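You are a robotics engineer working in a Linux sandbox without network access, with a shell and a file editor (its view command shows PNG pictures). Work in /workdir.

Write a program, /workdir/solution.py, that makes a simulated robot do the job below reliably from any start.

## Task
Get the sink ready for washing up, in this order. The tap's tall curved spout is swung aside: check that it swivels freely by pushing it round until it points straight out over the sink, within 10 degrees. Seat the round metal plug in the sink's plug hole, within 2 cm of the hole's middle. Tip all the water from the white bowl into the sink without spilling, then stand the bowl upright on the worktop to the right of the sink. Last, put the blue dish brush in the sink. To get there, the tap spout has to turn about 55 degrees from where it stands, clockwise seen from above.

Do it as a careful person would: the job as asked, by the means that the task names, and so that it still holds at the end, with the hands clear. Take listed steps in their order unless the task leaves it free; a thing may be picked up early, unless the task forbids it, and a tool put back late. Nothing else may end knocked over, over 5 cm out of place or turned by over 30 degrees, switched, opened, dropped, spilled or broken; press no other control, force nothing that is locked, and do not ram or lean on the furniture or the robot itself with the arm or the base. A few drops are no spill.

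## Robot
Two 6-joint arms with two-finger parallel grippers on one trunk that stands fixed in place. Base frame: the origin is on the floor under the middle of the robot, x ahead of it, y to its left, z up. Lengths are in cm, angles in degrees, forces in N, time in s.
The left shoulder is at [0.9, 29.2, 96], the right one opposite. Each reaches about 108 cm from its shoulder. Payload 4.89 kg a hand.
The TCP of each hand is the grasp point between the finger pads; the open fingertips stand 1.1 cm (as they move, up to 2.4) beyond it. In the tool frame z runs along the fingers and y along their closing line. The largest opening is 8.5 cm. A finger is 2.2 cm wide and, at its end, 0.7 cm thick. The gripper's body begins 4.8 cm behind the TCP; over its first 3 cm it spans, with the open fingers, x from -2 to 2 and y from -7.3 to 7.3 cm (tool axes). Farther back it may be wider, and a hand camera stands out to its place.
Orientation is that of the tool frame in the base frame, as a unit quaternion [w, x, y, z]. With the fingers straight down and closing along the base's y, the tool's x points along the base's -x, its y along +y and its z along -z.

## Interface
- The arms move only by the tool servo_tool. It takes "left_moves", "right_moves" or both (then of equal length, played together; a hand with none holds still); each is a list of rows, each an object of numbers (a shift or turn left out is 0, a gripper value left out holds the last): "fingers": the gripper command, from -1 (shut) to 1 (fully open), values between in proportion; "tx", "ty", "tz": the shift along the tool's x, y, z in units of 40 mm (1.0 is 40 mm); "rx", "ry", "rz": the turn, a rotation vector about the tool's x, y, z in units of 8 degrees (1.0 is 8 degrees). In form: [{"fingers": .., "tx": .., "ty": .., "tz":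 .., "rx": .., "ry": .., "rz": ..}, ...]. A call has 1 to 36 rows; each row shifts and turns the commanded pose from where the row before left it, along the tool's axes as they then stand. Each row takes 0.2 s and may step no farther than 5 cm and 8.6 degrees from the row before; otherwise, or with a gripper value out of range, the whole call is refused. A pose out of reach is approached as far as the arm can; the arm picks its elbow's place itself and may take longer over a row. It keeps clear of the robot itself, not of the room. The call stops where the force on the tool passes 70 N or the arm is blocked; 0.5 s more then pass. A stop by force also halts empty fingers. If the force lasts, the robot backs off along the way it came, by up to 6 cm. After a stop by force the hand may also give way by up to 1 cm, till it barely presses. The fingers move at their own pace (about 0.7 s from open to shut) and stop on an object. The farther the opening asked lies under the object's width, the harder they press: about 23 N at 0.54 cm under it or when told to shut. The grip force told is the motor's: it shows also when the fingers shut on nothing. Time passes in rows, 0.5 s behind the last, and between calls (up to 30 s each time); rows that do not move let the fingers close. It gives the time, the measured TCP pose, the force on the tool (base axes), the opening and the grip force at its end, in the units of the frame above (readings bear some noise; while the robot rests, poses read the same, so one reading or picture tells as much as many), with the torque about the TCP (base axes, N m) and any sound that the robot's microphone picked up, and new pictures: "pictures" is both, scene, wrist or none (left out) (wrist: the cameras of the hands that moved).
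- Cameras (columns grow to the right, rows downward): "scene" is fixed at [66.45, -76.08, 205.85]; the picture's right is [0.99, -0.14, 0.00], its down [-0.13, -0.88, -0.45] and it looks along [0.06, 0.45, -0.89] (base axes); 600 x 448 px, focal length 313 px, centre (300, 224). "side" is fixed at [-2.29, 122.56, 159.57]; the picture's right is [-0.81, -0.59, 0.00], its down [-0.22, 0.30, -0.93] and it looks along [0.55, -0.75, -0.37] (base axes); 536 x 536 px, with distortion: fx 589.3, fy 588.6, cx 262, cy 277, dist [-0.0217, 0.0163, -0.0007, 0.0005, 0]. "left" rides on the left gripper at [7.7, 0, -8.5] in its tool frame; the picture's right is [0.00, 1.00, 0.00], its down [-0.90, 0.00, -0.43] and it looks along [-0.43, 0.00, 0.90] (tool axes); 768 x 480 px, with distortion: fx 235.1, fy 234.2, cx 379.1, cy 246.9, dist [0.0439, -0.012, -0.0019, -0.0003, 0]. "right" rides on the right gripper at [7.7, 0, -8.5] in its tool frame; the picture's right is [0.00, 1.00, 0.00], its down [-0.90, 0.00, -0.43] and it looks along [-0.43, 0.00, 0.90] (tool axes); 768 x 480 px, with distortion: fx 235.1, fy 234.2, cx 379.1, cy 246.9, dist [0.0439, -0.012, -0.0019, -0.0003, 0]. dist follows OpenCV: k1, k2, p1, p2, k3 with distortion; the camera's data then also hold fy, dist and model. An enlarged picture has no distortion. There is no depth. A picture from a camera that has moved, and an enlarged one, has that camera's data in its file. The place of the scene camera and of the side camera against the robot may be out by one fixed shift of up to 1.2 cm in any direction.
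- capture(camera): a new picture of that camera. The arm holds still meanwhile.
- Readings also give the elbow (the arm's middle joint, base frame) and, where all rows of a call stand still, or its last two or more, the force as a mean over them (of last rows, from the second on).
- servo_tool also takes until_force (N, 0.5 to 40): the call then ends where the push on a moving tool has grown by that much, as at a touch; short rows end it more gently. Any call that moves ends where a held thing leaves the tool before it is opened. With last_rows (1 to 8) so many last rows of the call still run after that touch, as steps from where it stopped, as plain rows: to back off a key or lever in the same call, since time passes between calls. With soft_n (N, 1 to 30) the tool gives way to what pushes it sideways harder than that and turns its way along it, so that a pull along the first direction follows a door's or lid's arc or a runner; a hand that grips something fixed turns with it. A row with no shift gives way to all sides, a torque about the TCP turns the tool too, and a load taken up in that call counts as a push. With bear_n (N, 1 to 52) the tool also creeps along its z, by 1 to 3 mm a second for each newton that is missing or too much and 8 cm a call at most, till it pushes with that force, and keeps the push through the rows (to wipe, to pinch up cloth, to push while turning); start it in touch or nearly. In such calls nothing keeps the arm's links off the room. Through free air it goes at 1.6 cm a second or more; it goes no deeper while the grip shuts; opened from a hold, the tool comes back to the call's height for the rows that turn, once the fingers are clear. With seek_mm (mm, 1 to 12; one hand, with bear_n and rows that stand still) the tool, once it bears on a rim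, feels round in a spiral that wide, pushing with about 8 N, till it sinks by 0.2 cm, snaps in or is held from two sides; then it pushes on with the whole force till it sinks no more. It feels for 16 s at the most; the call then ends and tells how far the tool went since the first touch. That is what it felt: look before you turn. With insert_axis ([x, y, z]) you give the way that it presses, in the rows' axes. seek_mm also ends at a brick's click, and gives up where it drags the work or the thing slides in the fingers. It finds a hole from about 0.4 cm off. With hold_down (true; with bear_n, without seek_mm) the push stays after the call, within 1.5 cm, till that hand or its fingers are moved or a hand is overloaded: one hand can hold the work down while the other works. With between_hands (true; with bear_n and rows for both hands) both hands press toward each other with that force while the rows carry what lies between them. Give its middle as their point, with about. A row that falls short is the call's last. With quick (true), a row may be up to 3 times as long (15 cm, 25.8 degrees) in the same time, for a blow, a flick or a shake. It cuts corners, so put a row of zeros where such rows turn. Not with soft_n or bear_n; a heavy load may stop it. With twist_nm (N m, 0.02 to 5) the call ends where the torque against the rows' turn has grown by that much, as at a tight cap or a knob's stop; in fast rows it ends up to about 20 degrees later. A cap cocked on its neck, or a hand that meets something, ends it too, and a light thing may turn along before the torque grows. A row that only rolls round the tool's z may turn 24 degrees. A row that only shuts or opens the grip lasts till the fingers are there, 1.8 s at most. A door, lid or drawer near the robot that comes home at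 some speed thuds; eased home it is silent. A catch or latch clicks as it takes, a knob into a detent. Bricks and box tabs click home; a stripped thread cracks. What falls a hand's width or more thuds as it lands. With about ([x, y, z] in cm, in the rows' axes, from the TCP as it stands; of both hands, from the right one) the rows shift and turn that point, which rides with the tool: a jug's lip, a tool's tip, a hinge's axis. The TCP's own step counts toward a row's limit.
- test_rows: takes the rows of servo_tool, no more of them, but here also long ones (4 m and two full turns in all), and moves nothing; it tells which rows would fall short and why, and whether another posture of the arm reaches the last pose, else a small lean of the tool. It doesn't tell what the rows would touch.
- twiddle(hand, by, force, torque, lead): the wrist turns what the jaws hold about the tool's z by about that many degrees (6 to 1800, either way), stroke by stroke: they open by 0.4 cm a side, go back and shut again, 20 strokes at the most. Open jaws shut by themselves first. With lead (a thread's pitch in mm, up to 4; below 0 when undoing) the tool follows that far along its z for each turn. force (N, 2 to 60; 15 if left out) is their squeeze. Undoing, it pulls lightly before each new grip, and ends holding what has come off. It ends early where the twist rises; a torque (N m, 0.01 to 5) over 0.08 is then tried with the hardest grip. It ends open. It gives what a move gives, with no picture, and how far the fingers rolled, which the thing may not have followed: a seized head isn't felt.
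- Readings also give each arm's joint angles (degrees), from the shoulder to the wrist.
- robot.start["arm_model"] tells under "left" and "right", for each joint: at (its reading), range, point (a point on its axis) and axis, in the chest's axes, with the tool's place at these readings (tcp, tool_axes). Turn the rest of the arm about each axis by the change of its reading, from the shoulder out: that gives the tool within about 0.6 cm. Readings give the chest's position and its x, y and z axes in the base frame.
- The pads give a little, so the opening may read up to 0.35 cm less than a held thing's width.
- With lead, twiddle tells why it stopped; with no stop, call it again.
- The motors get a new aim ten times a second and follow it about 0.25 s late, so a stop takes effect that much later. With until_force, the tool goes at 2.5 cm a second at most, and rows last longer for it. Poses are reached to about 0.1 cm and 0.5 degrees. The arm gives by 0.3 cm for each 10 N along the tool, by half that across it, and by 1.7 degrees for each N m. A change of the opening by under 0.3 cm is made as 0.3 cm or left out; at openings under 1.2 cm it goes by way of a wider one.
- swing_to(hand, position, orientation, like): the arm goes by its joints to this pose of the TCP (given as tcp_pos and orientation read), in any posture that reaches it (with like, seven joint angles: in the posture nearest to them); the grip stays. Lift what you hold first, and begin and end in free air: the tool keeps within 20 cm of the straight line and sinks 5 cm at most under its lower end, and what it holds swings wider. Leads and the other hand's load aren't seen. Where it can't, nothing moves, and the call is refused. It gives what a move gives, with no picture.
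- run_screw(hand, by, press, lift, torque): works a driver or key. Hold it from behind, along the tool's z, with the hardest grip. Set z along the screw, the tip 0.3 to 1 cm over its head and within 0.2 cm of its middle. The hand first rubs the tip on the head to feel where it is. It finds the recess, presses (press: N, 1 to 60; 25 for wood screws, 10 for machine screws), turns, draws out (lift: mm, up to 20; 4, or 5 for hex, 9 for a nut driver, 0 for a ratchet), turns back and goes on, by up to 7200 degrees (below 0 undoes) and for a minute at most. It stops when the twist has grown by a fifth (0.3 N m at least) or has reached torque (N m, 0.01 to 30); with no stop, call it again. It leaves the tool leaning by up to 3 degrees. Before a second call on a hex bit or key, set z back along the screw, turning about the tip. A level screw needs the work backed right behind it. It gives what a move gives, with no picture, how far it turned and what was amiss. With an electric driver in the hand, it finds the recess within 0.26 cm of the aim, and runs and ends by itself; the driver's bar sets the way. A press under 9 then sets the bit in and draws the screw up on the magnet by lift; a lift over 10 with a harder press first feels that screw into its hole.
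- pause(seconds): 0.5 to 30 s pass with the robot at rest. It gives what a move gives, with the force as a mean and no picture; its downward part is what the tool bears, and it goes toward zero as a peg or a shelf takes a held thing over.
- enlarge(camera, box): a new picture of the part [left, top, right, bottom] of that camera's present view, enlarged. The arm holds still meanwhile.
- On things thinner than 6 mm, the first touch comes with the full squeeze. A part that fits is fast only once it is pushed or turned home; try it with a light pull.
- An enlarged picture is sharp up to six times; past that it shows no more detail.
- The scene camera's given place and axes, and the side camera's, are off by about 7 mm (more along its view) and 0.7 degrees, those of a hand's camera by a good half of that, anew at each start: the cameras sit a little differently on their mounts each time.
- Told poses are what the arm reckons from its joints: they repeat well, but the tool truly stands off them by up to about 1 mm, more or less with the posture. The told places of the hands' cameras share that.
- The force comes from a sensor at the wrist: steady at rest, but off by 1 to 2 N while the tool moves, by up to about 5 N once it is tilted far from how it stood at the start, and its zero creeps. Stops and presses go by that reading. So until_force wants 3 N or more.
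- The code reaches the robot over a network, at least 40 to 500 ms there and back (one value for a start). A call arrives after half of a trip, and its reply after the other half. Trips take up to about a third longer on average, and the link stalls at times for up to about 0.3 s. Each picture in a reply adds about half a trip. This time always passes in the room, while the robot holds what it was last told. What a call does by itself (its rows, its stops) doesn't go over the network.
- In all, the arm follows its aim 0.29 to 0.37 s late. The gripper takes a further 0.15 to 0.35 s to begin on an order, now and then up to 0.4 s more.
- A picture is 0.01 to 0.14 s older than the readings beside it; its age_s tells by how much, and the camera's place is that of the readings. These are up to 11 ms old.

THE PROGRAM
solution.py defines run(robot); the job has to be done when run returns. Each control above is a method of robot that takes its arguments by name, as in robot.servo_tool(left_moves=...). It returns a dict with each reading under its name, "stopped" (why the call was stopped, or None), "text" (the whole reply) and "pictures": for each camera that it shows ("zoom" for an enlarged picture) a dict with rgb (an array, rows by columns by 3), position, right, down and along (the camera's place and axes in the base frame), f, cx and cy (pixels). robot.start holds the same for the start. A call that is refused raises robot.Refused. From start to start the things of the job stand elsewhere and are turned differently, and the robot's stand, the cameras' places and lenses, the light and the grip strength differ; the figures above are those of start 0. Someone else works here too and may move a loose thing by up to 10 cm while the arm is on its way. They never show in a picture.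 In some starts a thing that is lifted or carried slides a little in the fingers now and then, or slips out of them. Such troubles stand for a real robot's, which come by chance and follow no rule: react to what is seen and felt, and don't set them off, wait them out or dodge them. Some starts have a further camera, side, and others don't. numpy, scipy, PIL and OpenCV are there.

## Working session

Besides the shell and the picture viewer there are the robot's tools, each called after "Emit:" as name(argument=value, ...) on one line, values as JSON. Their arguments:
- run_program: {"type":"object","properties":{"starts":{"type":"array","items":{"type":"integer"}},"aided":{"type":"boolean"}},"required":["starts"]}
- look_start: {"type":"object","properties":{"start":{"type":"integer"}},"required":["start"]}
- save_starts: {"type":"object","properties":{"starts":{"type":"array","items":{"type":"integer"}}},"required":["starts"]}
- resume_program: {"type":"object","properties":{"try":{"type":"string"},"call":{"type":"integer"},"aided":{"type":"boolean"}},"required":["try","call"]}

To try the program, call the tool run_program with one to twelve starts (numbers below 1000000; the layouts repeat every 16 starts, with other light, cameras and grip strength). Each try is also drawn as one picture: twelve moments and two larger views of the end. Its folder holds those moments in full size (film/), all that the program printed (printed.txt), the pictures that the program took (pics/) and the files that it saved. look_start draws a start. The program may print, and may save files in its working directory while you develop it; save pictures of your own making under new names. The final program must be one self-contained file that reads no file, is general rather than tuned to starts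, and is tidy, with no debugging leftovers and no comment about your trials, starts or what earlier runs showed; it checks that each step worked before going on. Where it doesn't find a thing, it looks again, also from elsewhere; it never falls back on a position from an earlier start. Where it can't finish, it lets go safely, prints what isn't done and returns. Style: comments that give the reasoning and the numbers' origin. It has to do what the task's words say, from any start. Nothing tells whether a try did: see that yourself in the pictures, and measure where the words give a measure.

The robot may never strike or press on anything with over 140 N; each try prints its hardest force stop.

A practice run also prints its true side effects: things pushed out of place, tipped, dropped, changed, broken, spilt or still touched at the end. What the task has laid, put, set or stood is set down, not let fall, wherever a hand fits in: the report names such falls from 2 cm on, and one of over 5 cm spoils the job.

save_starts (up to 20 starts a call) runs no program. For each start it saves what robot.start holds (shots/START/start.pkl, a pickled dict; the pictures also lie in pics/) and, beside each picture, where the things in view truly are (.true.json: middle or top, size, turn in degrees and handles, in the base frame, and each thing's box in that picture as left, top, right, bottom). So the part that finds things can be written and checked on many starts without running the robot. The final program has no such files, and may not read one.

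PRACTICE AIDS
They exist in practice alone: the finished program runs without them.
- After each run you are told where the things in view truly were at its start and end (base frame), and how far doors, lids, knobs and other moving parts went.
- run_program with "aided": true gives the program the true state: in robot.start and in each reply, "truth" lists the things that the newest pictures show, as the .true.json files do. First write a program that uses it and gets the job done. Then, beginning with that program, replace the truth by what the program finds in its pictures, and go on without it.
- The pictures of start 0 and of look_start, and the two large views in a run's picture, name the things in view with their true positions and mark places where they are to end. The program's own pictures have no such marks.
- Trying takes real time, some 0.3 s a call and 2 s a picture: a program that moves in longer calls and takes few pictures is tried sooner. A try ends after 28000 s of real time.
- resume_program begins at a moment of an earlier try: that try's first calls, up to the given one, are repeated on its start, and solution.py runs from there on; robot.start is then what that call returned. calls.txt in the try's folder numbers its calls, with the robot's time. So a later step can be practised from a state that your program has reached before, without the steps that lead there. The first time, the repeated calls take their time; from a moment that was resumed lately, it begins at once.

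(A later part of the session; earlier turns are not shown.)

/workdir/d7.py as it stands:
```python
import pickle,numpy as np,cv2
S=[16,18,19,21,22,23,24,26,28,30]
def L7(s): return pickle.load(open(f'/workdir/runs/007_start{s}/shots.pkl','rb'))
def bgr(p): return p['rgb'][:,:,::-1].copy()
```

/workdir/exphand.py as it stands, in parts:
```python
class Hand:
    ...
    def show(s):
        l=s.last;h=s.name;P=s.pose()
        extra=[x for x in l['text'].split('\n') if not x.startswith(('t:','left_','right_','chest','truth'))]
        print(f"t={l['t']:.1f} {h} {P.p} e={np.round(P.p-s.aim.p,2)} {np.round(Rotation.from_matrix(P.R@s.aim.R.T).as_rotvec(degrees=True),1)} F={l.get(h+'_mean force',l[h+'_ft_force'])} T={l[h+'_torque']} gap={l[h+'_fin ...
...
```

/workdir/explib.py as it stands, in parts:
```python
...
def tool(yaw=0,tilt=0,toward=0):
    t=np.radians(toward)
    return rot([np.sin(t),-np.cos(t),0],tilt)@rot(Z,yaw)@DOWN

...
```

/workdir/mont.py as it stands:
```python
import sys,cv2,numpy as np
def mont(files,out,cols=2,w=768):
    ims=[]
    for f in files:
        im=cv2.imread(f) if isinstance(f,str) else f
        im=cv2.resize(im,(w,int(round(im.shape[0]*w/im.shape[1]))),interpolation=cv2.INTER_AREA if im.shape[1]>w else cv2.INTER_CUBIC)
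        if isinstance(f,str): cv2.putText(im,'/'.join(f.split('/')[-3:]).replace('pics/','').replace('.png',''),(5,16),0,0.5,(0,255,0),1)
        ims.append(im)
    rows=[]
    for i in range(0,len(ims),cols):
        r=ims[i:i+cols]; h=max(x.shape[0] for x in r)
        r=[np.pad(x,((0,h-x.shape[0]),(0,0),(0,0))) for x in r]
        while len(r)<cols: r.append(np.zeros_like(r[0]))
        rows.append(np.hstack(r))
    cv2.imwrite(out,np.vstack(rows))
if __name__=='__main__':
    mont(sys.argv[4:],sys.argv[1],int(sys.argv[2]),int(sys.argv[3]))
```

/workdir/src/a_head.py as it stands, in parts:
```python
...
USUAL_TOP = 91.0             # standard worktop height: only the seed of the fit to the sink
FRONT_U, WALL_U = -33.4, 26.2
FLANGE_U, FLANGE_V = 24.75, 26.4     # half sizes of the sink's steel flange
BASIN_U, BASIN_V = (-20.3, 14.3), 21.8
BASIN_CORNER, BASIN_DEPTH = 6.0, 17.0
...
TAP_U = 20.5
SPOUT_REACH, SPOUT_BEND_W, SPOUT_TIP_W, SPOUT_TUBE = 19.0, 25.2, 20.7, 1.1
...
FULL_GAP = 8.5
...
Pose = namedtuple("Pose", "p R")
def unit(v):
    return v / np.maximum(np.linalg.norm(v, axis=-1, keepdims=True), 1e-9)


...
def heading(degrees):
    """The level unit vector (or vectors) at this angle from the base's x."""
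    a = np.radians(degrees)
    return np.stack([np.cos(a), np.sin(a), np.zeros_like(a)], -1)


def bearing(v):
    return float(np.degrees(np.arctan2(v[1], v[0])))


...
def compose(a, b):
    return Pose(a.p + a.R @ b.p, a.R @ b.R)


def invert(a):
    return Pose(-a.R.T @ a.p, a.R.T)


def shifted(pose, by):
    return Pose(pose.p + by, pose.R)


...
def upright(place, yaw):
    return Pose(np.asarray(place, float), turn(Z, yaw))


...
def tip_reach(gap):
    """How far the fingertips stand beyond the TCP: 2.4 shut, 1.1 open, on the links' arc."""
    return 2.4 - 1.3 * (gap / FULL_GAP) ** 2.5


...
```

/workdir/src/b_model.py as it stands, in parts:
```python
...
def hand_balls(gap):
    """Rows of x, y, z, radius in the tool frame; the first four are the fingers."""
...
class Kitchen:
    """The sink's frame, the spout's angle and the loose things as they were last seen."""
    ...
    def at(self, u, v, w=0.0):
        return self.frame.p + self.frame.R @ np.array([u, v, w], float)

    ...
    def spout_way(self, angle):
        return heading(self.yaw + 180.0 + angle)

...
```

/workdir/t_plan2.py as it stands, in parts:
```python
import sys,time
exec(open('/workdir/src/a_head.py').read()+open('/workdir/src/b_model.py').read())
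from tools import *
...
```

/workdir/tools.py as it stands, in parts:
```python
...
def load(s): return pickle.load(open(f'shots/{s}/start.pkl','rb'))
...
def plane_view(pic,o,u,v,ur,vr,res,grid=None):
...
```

View /workdir/my/a.png

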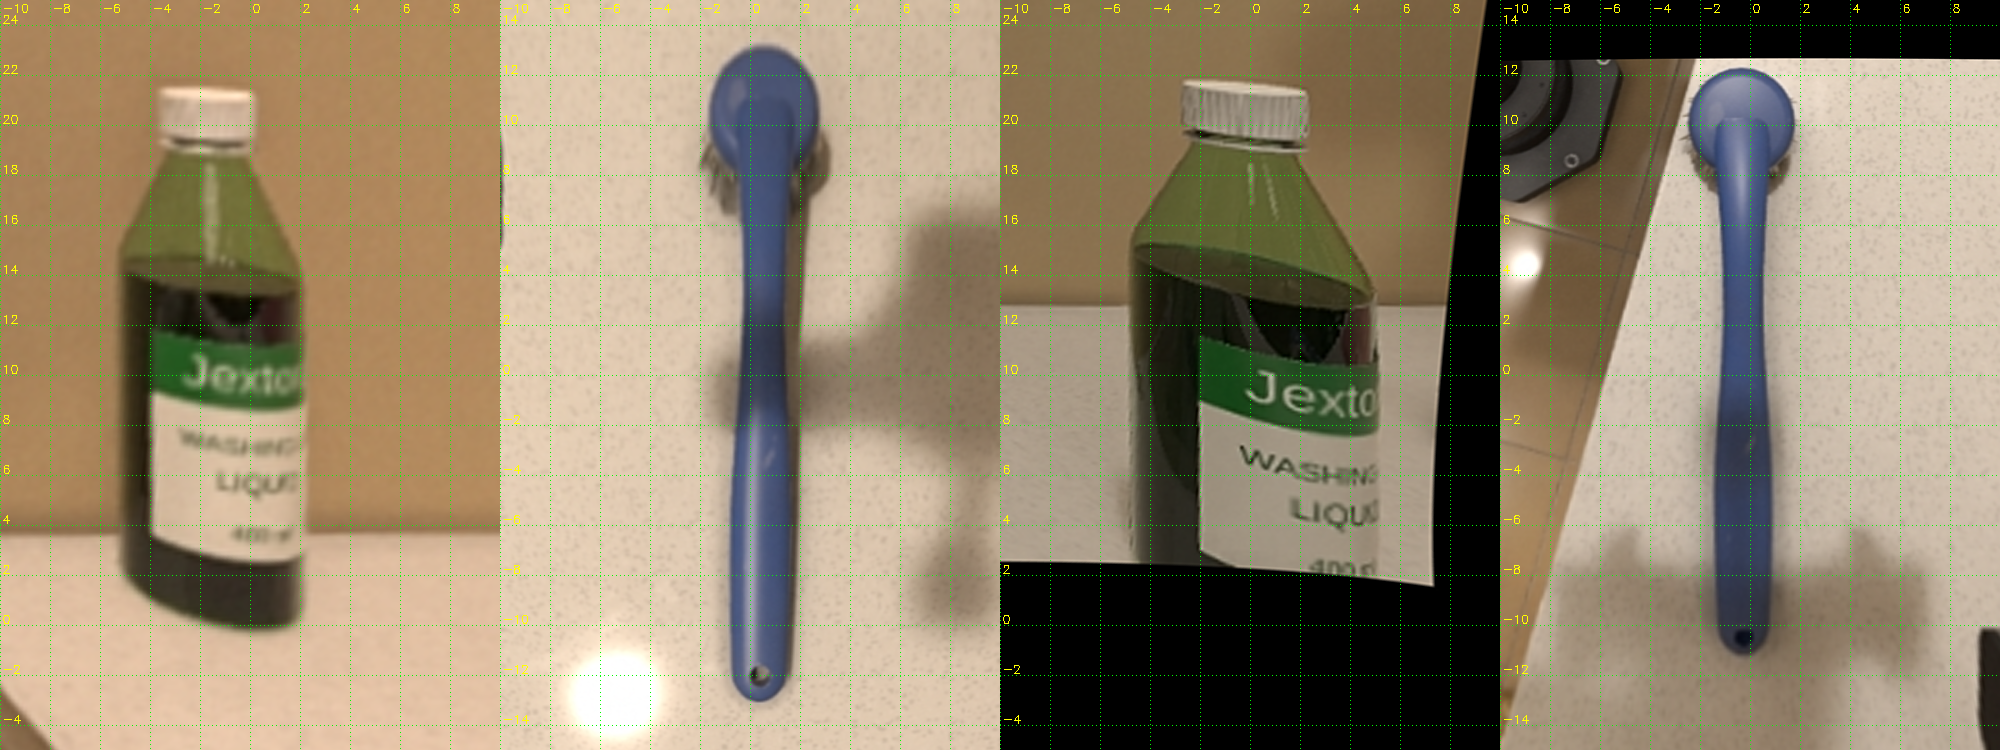

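View /workdir/my/b.png

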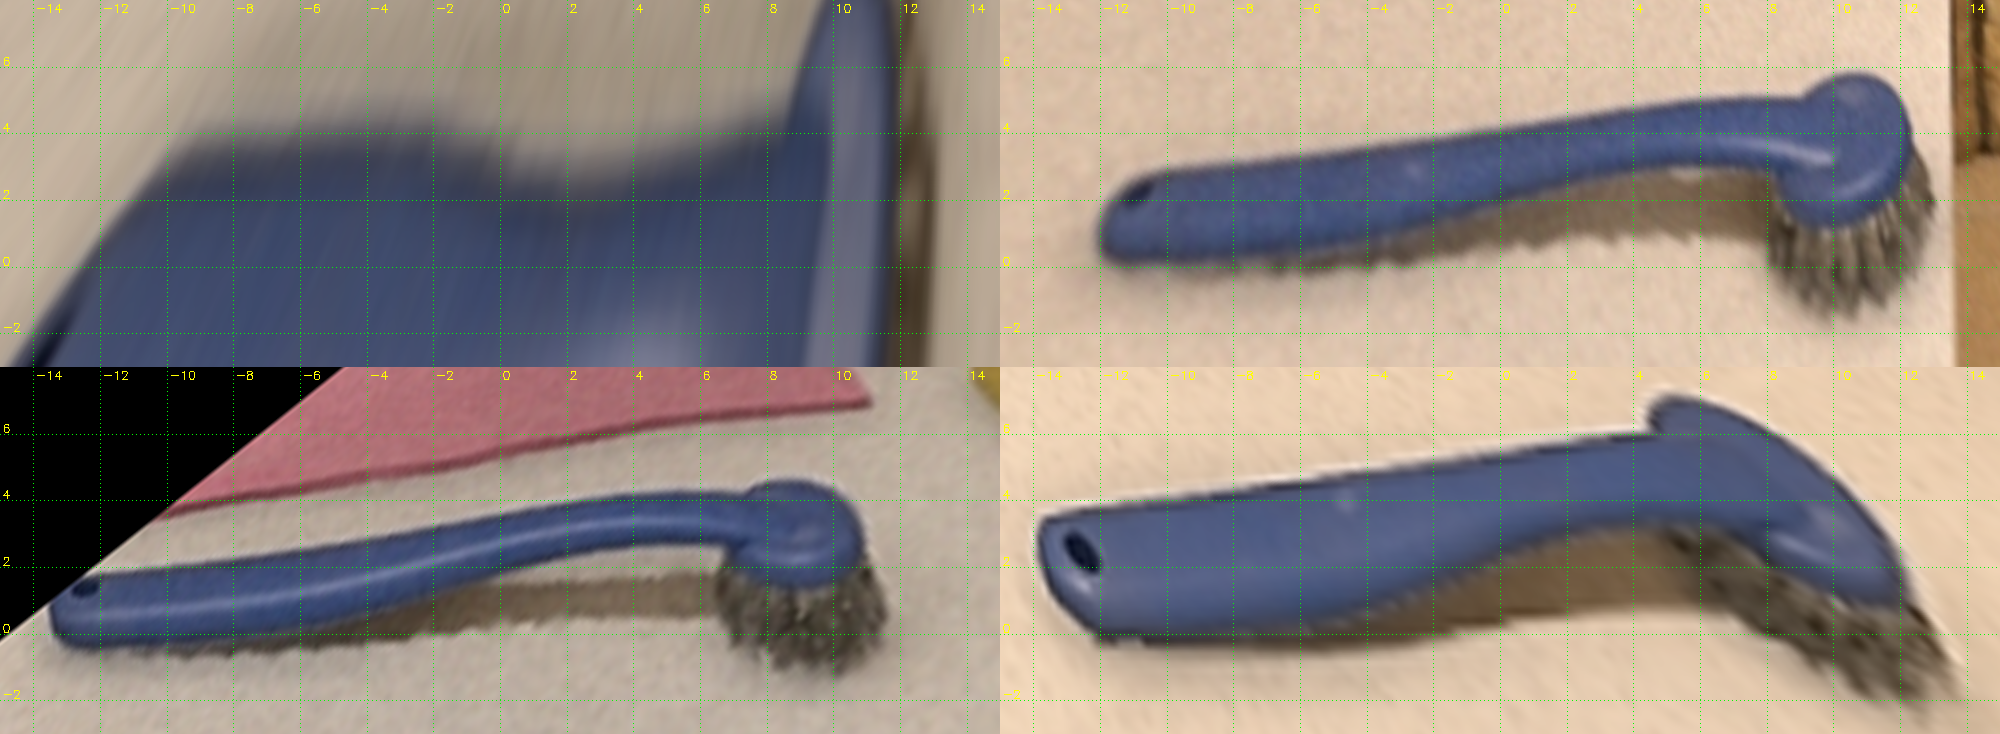

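```bash
cd /workdir && cat > src/c_vision.py <<'E'
# --------------------------------------------------------------------------------------------
# Seeing. Each thing's outline is projected into a hand camera's picture, and the place is
# sought at which the contrast across that outline is highest.
# --------------------------------------------------------------------------------------------

class View:
    """One picture of a hand camera. Colours are kept as logarithms, so that a difference is a
    contrast whatever the exposure, and a colour cast only adds a constant."""

    def __init__(self, picture, camera):
        self.camera = camera
        self.focal = np.array([picture["f"], picture.get("fy", picture["f"])])
        self.middle = np.array([picture["cx"], picture["cy"]])
        self.dist = picture.get("dist", np.zeros(5))
        logs = np.log(picture["rgb"].astype(np.float32) + 6.0)
        self.light = cv2.GaussianBlur(logs.mean(2), (0, 0), 0.7)
        red, green, blue = np.moveaxis(cv2.GaussianBlur(logs, (0, 0), 1.2), 2, 0)
        self.blue, self.green = blue - red, green - (red + blue) / 2

    def hide(self, balls):
        """Blanks what these balls (rows of x, y, z, radius) cover."""
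        rows, columns = np.indices(self.light.shape)
        rays = unit(np.dstack([(np.dstack([columns, rows]) - self.middle) / self.focal,
                               np.ones(rows.shape)]))
        for ball in balls:
            centre = (ball[:3] - self.camera.p) @ self.camera.R
            covered = rays @ centre > np.sqrt(max(centre @ centre - ball[3] ** 2, 0.0))
            for image in (self.light, self.blue, self.green):
                image[covered] = np.nan

    def pixels(self, points):
        q = (points - self.camera.p) @ self.camera.R
        # Beyond 68 degrees off the axis the lens model folds back; that is off the picture.
        ahead = q[..., 2] > 0.4 * np.hypot(q[..., 0], q[..., 1])
        depth = np.where(ahead, q[..., 2], 1.0)
        x, y = q[..., 0] / depth, q[..., 1] / depth
        k1, k2, p1, p2, k3 = self.dist
        r2 = x * x + y * y
        grow = 1 + r2 * (k1 + r2 * (k2 + r2 * k3))
        bent = np.stack([x * grow + 2 * p1 * x * y + p2 * (r2 + 2 * x * x),
                         y * grow + 2 * p2 * x * y + p1 * (r2 + 2 * y * y)], -1)
        return np.where(ahead[..., None], bent * self.focal + self.middle, -9.0)

    def sample(self, image, points):
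        """The image's values at these points; NaN where they aren't in sight."""
        where = np.moveaxis(self.pixels(points)[..., ::-1], -1, 0)
        return ndimage.map_coordinates(image, where, order=1, cval=np.nan)

    def step(self, points, across, image=None):
        """How much the image (by default the light) rises over these points in this way."""
        image = self.light if image is None else image
        return self.sample(image, points + across) - self.sample(image, points - across)


def vote(evidence, clear):
    """The share of an outline (the last axis) that has its evidence, from -1 to 1.

    Evidence over `clear` counts no more, so that one strong edge doesn't outweigh the rest. Up
    to a third of the outline may be out of sight without loss."""
    seen = np.maximum(np.isfinite(evidence).sum(-1), evidence.shape[-1] * 2 / 3)
    return np.nansum(np.tanh(evidence / clear), -1) / seen


def grid(start, spans, steps):
    lines = [s + np.arange(-round(span / step), round(span / step) + 1) * step
             for s, span, step in zip(start, spans, steps)]
    return np.stack(np.meshgrid(*lines, indexing="ij"), -1).reshape(-1, len(lines))


def search(score, candidates, steps, rounds=4):
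    """The best of the candidates, refined on ever finer grids, and its score.

    `score` takes rows of parameters and how fine the grid is (1 at first)."""
    steps, fine = np.array(steps, float), 1.0
    for _ in range(rounds + 1):
        scores = np.concatenate([score(part, fine) for part in
                                 np.array_split(candidates, len(candidates) // 2000 + 1)])
        best = candidates[np.argmax(scores)]
        fine /= 2
        candidates = grid(best, 2 * fine * steps, fine * steps)
    return best, float(scores.max())


def camera_shift(view, tool):
    """How far the camera truly sits from its told place, in the tool frame, or None.

    The open fingers are 12 cm from it, where 0.4 cm of mounting error make 8 pixels and the
    0.4 degrees of tilt only 1.6. The pads are 2.2 cm wide with corners of 0.5 cm radius."""
    half, tip = FULL_GAP / 2, tip_reach(FULL_GAP)
    edges = ([((-1.1, half, z), (-0.6, -0.8, 0)) for z in np.linspace(-2.4, 0.3, 8)]
             + [((x, half, tip), (0, -0.85, 0.5)) for x in np.linspace(-0.5, 0.5, 5)]
             + [((1.01, y, tip - 0.21), (0.82, 0, 0.58)) for y in np.linspace(4.4, 4.85, 6)])
    points, across = np.swapaxes(np.concatenate([edges, np.array(edges) * [1, -1, 1]]), 0, 1)

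    def score(shifts, fine):
        places = tool.p + (points - shifts[:, None]) @ tool.R.T
        return vote(view.step(places, max(0.3 * fine, 0.07) * across @ tool.R.T), 0.6)

    shift, quality = search(score, grid([0] * 3, [1.5] * 3, [0.25] * 3), [0.25] * 3)
    return shift if quality > 0.35 else None


def flange_outline():
    """Points on the straight parts of the flange's edge, and the outward way at each."""
    along = np.linspace(-0.85, 0.85, 20)
    sides = [((s * FLANGE_U, a * FLANGE_V, 0), (s, 0, 0)) for s in (-1, 1) for a in along]
    sides += [((a * FLANGE_U, s * FLANGE_V, 0), (0, s, 0)) for s in (-1, 1) for a in along]
    return np.swapaxes(np.array(sides, float), 0, 1)


def placed(points, rows):
    """The points of a thing's own frame at each row of x, y, z, yaw."""
    ahead = heading(rows[:, 3])[:, None]
    return (rows[:, None, :3] + points[:, :1] * ahead + points[:, 1:2] * np.cross(Z, ahead)
            + points[:, 2:3] * Z)


def find_sink(view):
    """The sink's frame, from the steel flange, which is darker than the worktop; or None."""
    points, outward = flange_outline()

    def score(rows, fine):
        width = max(2.0 * fine, 0.3) * outward
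        return vote(view.sample(view.light, placed(points + width, rows))
                    - view.sample(view.light, placed(points - width, rows)), 0.3)

    # Anywhere before the robot within its reach, and roughly facing it.
    steps = [2.0, 2.0, 3.0, 4.0]
    best, quality = search(score, grid([85, 10, USUAL_TOP, 0], [24, 40, 6, 12], steps), steps, 5)
    return upright(best[:3], best[3]) if quality > 0.4 else None


def ring(count=40):
    return heading(np.arange(count) * 360.0 / count)


def find_hole(view, kitchen):
    """The plug hole's middle, by the black seal in it; None if that doesn't show."""
    rays, floor = ring(), kitchen.at(0, 0, -BASIN_DEPTH)

    def score(rows, fine):
        centres = np.c_[rows, np.full(len(rows), floor[2])][:, None]
        light = [view.sample(view.light, centres + r * rays) for r in (1.4, 2.5, 3.7)]
        return vote(np.minimum(light[0], light[2]) - light[1], 1.0)

    best, quality = search(score, grid(floor[:2], [3, 3], [0.3, 0.3]), [0.3, 0.3], 3)
    return np.r_[best, floor[2]] if quality > 0.3 else None


def find_spout(views, kitchen):
    """The spout's angle, or None. Chrome mirrors everything, so the evidence is any edge that
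    runs along the tube: the light varies across it and not along it."""
    bend = np.radians(np.linspace(50, 180, 20))
    radius = SPOUT_REACH / 2
    out = np.r_[radius * (1 - np.cos(bend)), np.full(4, SPOUT_REACH)]
    up = np.r_[SPOUT_BEND_W + radius * np.sin(bend), np.linspace(SPOUT_BEND_W - 1, SPOUT_TIP_W + 0.5, 4)]
    angles = np.arange(-100.0, 100.1, 0.5)
    tube = (kitchen.at(TAP_U, 0) + out[:, None] * kitchen.spout_way(angles)[:, None]
            + up[:, None] * Z)
    riser = kitchen.at(TAP_U, 0) + np.arange(0, SPOUT_BEND_W + 3)[:, None] * Z
    total = np.zeros(len(angles))
    for view in views:
        along = unit(np.gradient(tube, axis=1))
        across = unit(np.cross(along, tube - view.camera.p))
        # Both of the tube's sides have to show as an edge.
        sides = [np.abs(view.step(tube + s * SPOUT_TUBE * across, 0.3 * across)) for s in (-1, 1)]
        beside = [np.abs(view.step(tube + s * (SPOUT_TUBE + 0.9) * across, 0.3 * across)) for s in (-1, 1)]
        evidence = np.tanh(np.minimum(*sides) / 0.1) + np.tanh(sum(sides) / 0.4) - np.tanh(sum(beside) / 0.4)
        # The riser's edges would pass for the spout's.
        apart = np.linalg.norm(unit(tube - view.camera.p)[:, :, None]
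                               - unit(riser - view.camera.p), axis=-1).min(-1)
        evidence[apart * np.linalg.norm(riser[-1] - view.camera.p) < 2.0] = np.nan
        total += vote(evidence, 1.5) / len(views)
    return float(angles[np.argmax(total)]), total
E
cat > vt.py <<'E'
from d7 import *
import time
exec(''.join(open(f'/workdir/src/{n}.py').read()+'\n' for n in ['a_head','b_model','c_vision']))
np.set_printoptions(precision=2,suppress=True,linewidth=200)
CAM=Pose(np.array([7.7,0,-8.45]),np.array([[0,1,0],[-0.9022,0,-0.4313],[-0.4313,0,0.9022]]).T)
from tools import load
st=load(0); p=st['pictures']['left']; w,x,y,z=st['left_orientation']
CAM=compose(invert(Pose(np.array(st['left_tcp_pos']),Rotation.from_quat([x,y,z,w]).as_matrix())),Pose(np.array(p['position']),np.array([p['right'],p['down'],p['along']]).T))
def told(p): return Pose(np.array(p['position']),np.array([p['right'],p['down'],p['along']]).T)
def toolof(p): return compose(told(p),invert(CAM))
def view(p,shift=np.zeros(3),hide=True):
    t=toolof(p); v=View(p,shifted(told(p),t.R@shift))
    if hide:
        b=hand_balls(8.5)[:9]; v.hide(np.c_[t.p+b[:,:3]@t.R.T,b[:,3]+0.4])
    return v
def shifts(d):
    out={}
    for h,ks in (('L',['sink','spout0','spout1','leftside','bowl']),('R',['rightside','plug','brush'])):
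        out[h]=[camera_shift(view(d[k],hide=False),toolof(d[k])) for k in ks]
    return out
def tru(p,name): 
    r=[t for t in p['truth'] if t['name']==name]; return r[0] if r else None
E
cat > t1.py <<'E'
from vt import *
print(CAM)
SH={}
for s in S:
    d=L7(s); t=time.time(); sh=shifts(d); t1=time.time()
    m={h:np.median([x for x in v if x is not None],0) for h,v in sh.items()}; SH[s]=m
    print(s,m['L'],m['R'],'dev',[None if x is None else round(float(np.abs(x-m[h]).max()),2) for h in 'LR' for x in sh[h]],round(t1-t,1))
    hole=np.array(d['truth']['kitchen sink plug hole']['top'])
    for k,h in (('sink','L'),('rightside','R')):
        v=view(d[k],m[h]); t=time.time(); f=find_sink(v); t1=time.time()
        if f is None: print('  none'); continue
        ho=find_hole(v,Kitchen(f))
        print('   ',k,f.p-hole-17*Z,round(bearing(f.R[:,0]),2),None if ho is None else ho-hole,round(t1-t,1))
pickle.dump(SH,open('my/SH.pkl','wb'))
E
python3 t1.py
```

```text
Pose(p=array([ 7.63,  0.11, -8.48]), R=array([[ 0.  , -0.9 , -0.43],
       [ 1.  ,  0.  ,  0.  ],
       [-0.  , -0.43,  0.9 ]]))
16 [ 0.02 -0.2   0.09] [-0.53  0.22  0.72] dev [0.02, 0.02, 0.03, 0.02, 0.03, 0.03, 0.06, 0.0] 0.2
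    sink [ 3.45 -1.94 -2.62] -0.25 [ 1.05  0.16 -2.62] 0.7
    rightside [-0.99 -1.5   1.12] -0.12 [-0.65 -1.35  1.12] 0.6
18 [-0.44 -0.56  0.14] [-0.08 -0.03  0.22] dev [0.02, 0.03, 0.03, 0.02, 0.05, 0.0, 0.0, 0.02] 0.2
    sink [ 0.01 -0.38  0.94] -0.62 [-0.21 -0.3   0.94] 0.6
    rightside [-1.42 -1.5   0.19] -0.62 [-1.39 -1.39  0.19] 0.8
19 [-0.3  -0.2   0.36] [ 0.33  0.   -0.28] dev [0.02, 0.0, 0.03, 0.0, 0.0, 0.06, 0.0, 0.02] 0.2
    sink [ 0.14 -0.75  0.56] -0.12 [-0.35 -0.82  0.56] 0.6
    rightside [-0.99 -1.56  0.84] -0.38 [-0.8  -1.45  0.84] 0.6
21 [-0.48 -0.38  0.33] [-0.31 -0.38  1.02] dev [0.02, 0.02, 0.0, 0.03, 0.02, 0.02, 0.02, 0.02] 0.2
    sink [-1.24  0.    0.84] 0.12 [-1.01  0.04  0.84] 0.6
    rightside [-0.99 -1.44  1.31] -0.12 [-0.65 -1.25  1.31] 0.6
22 [-0.09 -0.02  0.09] [ 0.03 -0.17  0.38] dev [0.02, 0.02, 0.02, 0.02, 0.02, 0.02, 0.03, 0.0] 0.2
    sink [-1.55 -0.38  1.03] -0.12 [-1.33 -0.45  1.03] 0.6
    rightside [-1.42 -1.31  0.94] -0.25 [-1.24 -1.12  0.94] 0.6
23 [ 0.72  0.12 -0.53] [-0.3   0.17 -0.05] dev [0.0, 0.02, 0.02, 0.02, 0.02, 0.0, 0.02, 0.02] 0.2
    sink [-1.36 -0.56  0.94] 0.0 [-1.06 -0.56  0.94] 0.6
    rightside [-1.42 -1.44  0.47] -0.12 [-1.28 -1.29  0.47] 0.6
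24 [-0.14 -0.16  0.36] [-0.22 -0.27  0.27] dev [0.03, 0.02, 0.0, 0.02, 0.03, 0.05, 0.03, 0.0] 0.2
    sink [-1.17 -0.44  1.12] -0.62 [-0.84 -0.47  1.12] 0.6
    rightside [-1.05 -1.38  1.31] 0.0 [-0.79 -1.19  1.31] 0.6
26 [ 0.19  0.36 -0.39] [-0.02 -0.08 -0.02] dev [0.02, 0.0, 0.02, 0.03, 0.02, 0.0, 0.06, 0.05] 0.2
    sink [-0.05 -0.56  0.75] -1.0 [-0.42 -0.49  0.75] 0.6
    rightside [-0.86 -1.5   1.41] -0.62 [-0.64 -1.27  1.41] 0.6
28 [ 0.08  0.22 -0.06] [-0.06 -0.25  0.11] dev [0.03, 0.02, 0.03, 0.0, 0.41, 0.14, 0.02, 0.0] 0.2
    sink [-0.36 -0.25  0.56] -0.62 [-0.85 -0.25  0.56] 0.6
    rightside [-1.36 -1.38  0.28] -0.12 [-1.18 -1.26  0.28] 0.6
30 [ 0.09 -0.17  0.61] [ 0.25 -0.48 -0.19] dev [0.03, 0.02, 0.0, 0.0, 0.02, 0.09, 0.03, 0.0] 0.2
    sink [0.14 0.   0.94] 0.5 [-0.16 -0.11  0.94] 0.6
    rightside [-1.11 -1.69  1.97] -0.62 [-1.   -1.31  1.97] 0.6
```

```bash
cd /workdir && cat > t2.py <<'E'
from vt import *
from mont import mont
A=[]
for s in S:
    for k,p in L7(s).items():
        if k!='truth' and 'dist' in p: A.append((p['position']-p['pose'][0])@p['pose'][1])
print(np.mean(A,0),np.std(A,0))
import vt
vt.CAM=Pose(np.mean(A,0),CAM.R)
SH={}
for s in S:
    d=L7(s); sh=shifts(d); SH[s]={h:np.median([x for x in v if x is not None],0) for h,v in sh.items()}
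pickle.dump(SH,open('my/SH.pkl','wb'))
print(np.mean([SH[s][h] for s in S for h in 'LR'],0),np.std([SH[s][h] for s in S for h in 'LR'],0))
# edge positions at w=0
res={}
for s in S:
    d=L7(s); hole=np.array(d['truth']['kitchen sink plug hole']['top'])+17*Z
    for k,h in (('sink','L'),('leftside','L'),('rightside','R'),('spout1','L')):
        v=view(d[k],SH[s][h]); row=[]
        for n,t,half in ((X,Y,24.75),(-X,Y,24.75),(Y,X,26.4),(-Y,X,26.4),(-X,Y,33.4),(X,Y,26.2)):
            o=np.arange(-2,2,0.05); P=hole+(half+o)[:,None,None]*n+np.linspace(-20,20,41)[None,:,None]*t
            if half==26.2: P=hole+(half+o)[:,None,None]*n+np.r_[np.linspace(-60,-30,20),np.linspace(30,60,20)][None,:,None]*t
            e=v.step(P,0.15*n)*(1 if half in(24.75,26.4) else -1); ok=np.isfinite(e).all(0)
            row.append(half+o[np.argmax(e[:,ok].mean(1))] if ok.sum()>5 else np.nan)
        res.setdefault(k,[]).append(row)
for k,r in res.items(): print(k,np.nanmean(r,0),np.nanstd(r,0))
ims=[]
for s in (16,22):
    d=L7(s); hole=np.array(d['truth']['kitchen sink plug hole']['top'])+17*Z
    from tools import plane_view
    for k,h in (('sink','L'),('rightside','R')):
        p=dict(d[k]); p['position']=view(p,SH[s][h]).camera.p
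        ims.append(plane_view(p,hole,[0,1,0],[1,0,0],(-36,36),(-36,30),0.08,grid=5))
mont(ims,'my/a.png',2,900)
E
python3 t2.py 2>&1 | grep -v Warn
```

```text
  for k,r in res.items(): print(k,np.nanmean(r,0),np.nanstd(r,0))
  var = nanvar(a, axis=axis, dtype=dtype, out=out, ddof=ddof,
[ 7.68  0.02 -8.46] [0.05 0.05 0.04]
[-0.12 -0.02  0.14] [0.29 0.24 0.37]
sink [25.43 25.55 26.66 27.14 34.51 27.14] [0.54 0.18 0.22 0.24 0.21 0.3 ]
leftside [25.59 25.45 26.8  27.57 34.58 27.3 ] [0.71 0.37 0.19 0.59 0.33 0.55]
rightside [24.98 25.53 26.74 27.2  34.62 27.04] [0.91 0.31 0.87 0.24 0.27 0.91]
spout1 [25.81   nan 26.91 27.11   nan 27.27] [0.52  nan 0.19 0.29  nan 0.59]
```

View /workdir/my/a.png

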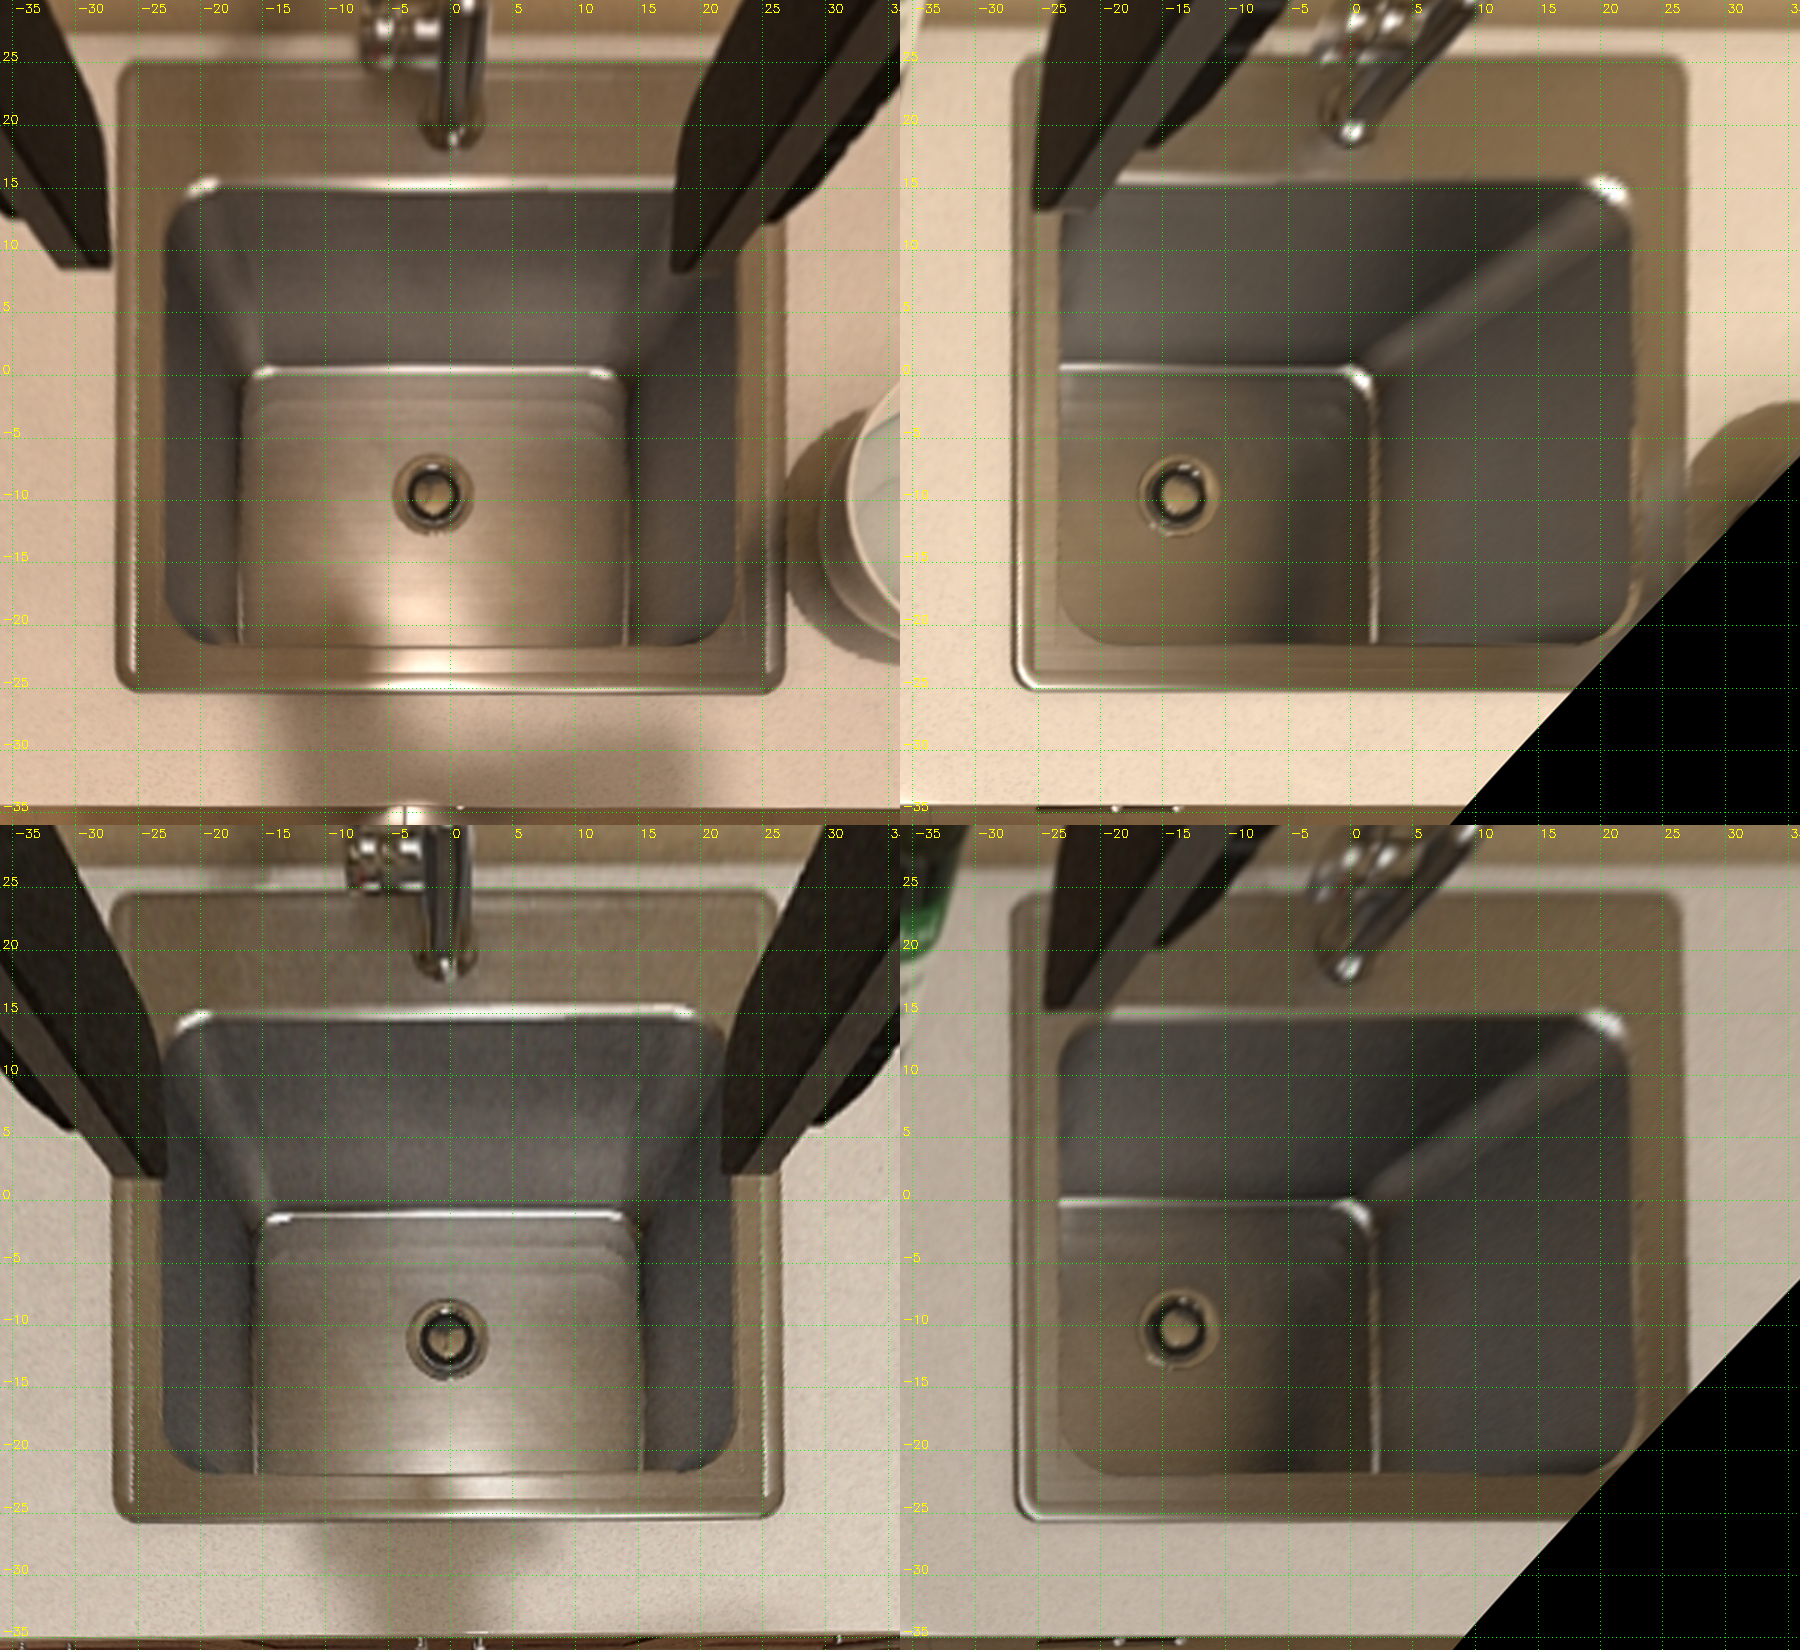

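```bash
cd /workdir && python3 - <<'E'
import re
s=open('src/a_head.py').read()
s=s.replace("FRONT_U, WALL_U = -33.4, 26.2","FRONT_U, WALL_U = -34.5, 27.1").replace("FLANGE_U, FLANGE_V = 24.75, 26.4 ","FLANGE_U, FLANGE_V = 25.5, 27.0  ")
open('src/a_head.py','w').write(s)
s=open('src/c_vision.py').read()
a=s.index('def flange_outline'); b=s.index('def placed')
s=s[:a]+'''def sink_outline():
    """Points on the edges of the white worktop (round the flange, at the front and at the
    wall), and at each the way onto the worktop."""
    along, far = np.linspace(-0.85, 0.85, 16), np.linspace(30, 60, 6)
    edges = [((s * FLANGE_U, a * FLANGE_V, 0), s * X) for s in (-1, 1) for a in along[::2]]
    edges += [((a * FLANGE_U, s * FLANGE_V, 0), s * Y) for s in (-1, 1) for a in along]
    edges += [((FRONT_U, a * 60, 0), X) for a in along]
    edges += [((WALL_U, s * v, 0), -X) for s in (-1, 1) for v in far]
    return np.swapaxes(np.array(edges, float), 0, 1)


'''+s[b:]
a=s.index('def find_sink'); b=s.index('def ring')
s=s[:a]+'''def find_sink(views, near=None):
    """The sink's frame, or None. All that borders on the worktop is darker than it."""
    points, onto = sink_outline()

    def score(rows, fine):
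        width = max(steps[0] * fine, 0.3) * onto
        return np.mean([vote(view.sample(view.light, placed(points + width, rows))
                             - view.sample(view.light, placed(points - width, rows)), 0.3)
                        for view in views], 0)

    if near is None:
        # Anywhere before the robot within its reach, and roughly facing it.
        steps = [1.5, 2.0, 2.0, 3.0]
        candidates = grid([85, 10, USUAL_TOP, 0], [24, 40, 6, 12], steps)
    else:
        steps = [0.4, 0.4, 0.4, 0.5]
        candidates = grid([*near.p, bearing(near.R[:, 0])], [1.6, 1.6, 1.6, 1.5], steps)
    best, quality = search(score, candidates, steps)
    return upright(best[:3], best[3]) if quality > 0.4 else None


'''+s[b:]
open('src/c_vision.py','w').write(s)
s=open('vt.py').read()
s=s.replace("def told(p)","CAM=Pose(np.array([7.68,0.02,-8.46]),CAM.R)\nSH=pickle.load(open('my/SH.pkl','rb'))\ndef told(p)")
s+='''
_search=search
Q=[]
def search(*a,**k):
    r=_search(*a,**k); Q.append(round(r[1],2)); return r
def kit(d): return Kitchen(upright(np.array(d['truth']['kitchen sink plug hole']['top'])+17*Z,0))
'''
open('vt.py','w').write(s)
E
cat > t1.py <<'E'
from vt import *
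for s in S:
    d=L7(s); m=SH[s]; Q.clear()
    hole=np.array(d['truth']['kitchen sink plug hole']['top'])
    V={k:view(d[k],m[h]) for k,h in (('sink','L'),('rightside','R'),('leftside','L'),('spout0','L'),('spout1','L'))}
    t=time.time(); f=find_sink([V['sink']]); t1=time.time()
    g=find_sink([V['sink'],V['rightside']],f)
    g2=find_sink(list(V.values()),f)
    e=lambda f: np.r_[f.p-hole-17*Z,bearing(f.R[:,0])]
    print(s,e(f),e(g),e(g2),find_hole(V['sink'],Kitchen(g))-hole,Q,round(t1-t,1))
E
python3 t1.py
```

```text
16 [-0.14  0.   -0.12  0.19] [-0.09 -0.05 -0.08  0.25] [-0.09 -0.05 -0.05  0.25] [-0.28  0.1  -0.08] [0.77, 0.72, 0.61, 0.57] 1.4
18 [ 0.14 -0.12  0.25  0.38] [ 0.36  0.38 -1.4   0.28] [0.11 0.   0.8  0.  ] [ 1.11 -0.41 -1.4 ] [0.84, 0.56, 0.41, 0.65] 1.3
19 [ 0.04 -0.62 -0.12 -0.19] [ 0.07 -0.47 -0.17 -0.13] [ 0.04 -0.5  -0.05 -0.19] [ 0.11 -0.7  -0.17] [0.78, 0.75, 0.52, 0.6] 1.3
21 [-0.24  0.25 -0.25  0.19] [-0.11  0.15 -0.03  0.38] [-0.04  0.12 -0.05  0.16] [-0.45  0.11 -0.03] [0.76, 0.68, 0.56, 0.43] 1.3
22 [-0.36 -0.25 -0.12 -0.19] [-0.41 -0.18 -0.08 -0.13] [-0.39 -0.1  -0.08 -0.19] [-0.45 -0.36 -0.08] [0.86, 0.8, 0.63, 0.59] 1.3
23 [-0.24 -0.38 -0.12  0.  ] [-0.26 -0.38 -0.38  0.  ] [-0.21 -0.45 -0.05 -0.06] [-0.15 -0.49 -0.38] [0.84, 0.77, 0.66, 0.61] 1.5
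24 [-0.14 -0.5   0.   -0.56] [-0.04 -0.3   0.2  -0.34] [-0.14 -0.2   0.23 -0.34] [-0.27 -0.49  0.2 ] [0.87, 0.69, 0.48, 0.7] 1.3
26 [ 0.04 -0.38  0.   -0.19] [ 0.02 -0.3   0.38 -0.25] [ 0.02 -0.25  0.33 -0.28] [-0.17 -0.45  0.38] [0.8, 0.73, 0.61, 0.51] 1.4
28 [-0.33 -0.12 -0.12  0.  ] [-0.26 -0.17 -0.53  0.06] [-0.21 -0.2  -0.05  0.06] [-0.07 -0.21 -0.53] [0.84, 0.7, 0.58, 0.6] 1.3
30 [0.14 0.   0.38 0.56] [0.11 0.08 0.48 0.44] [0.24 0.   0.55 0.41] [ 0.19 -0.04  0.48] [0.75, 0.65, 0.49, 0.66] 1.3
```

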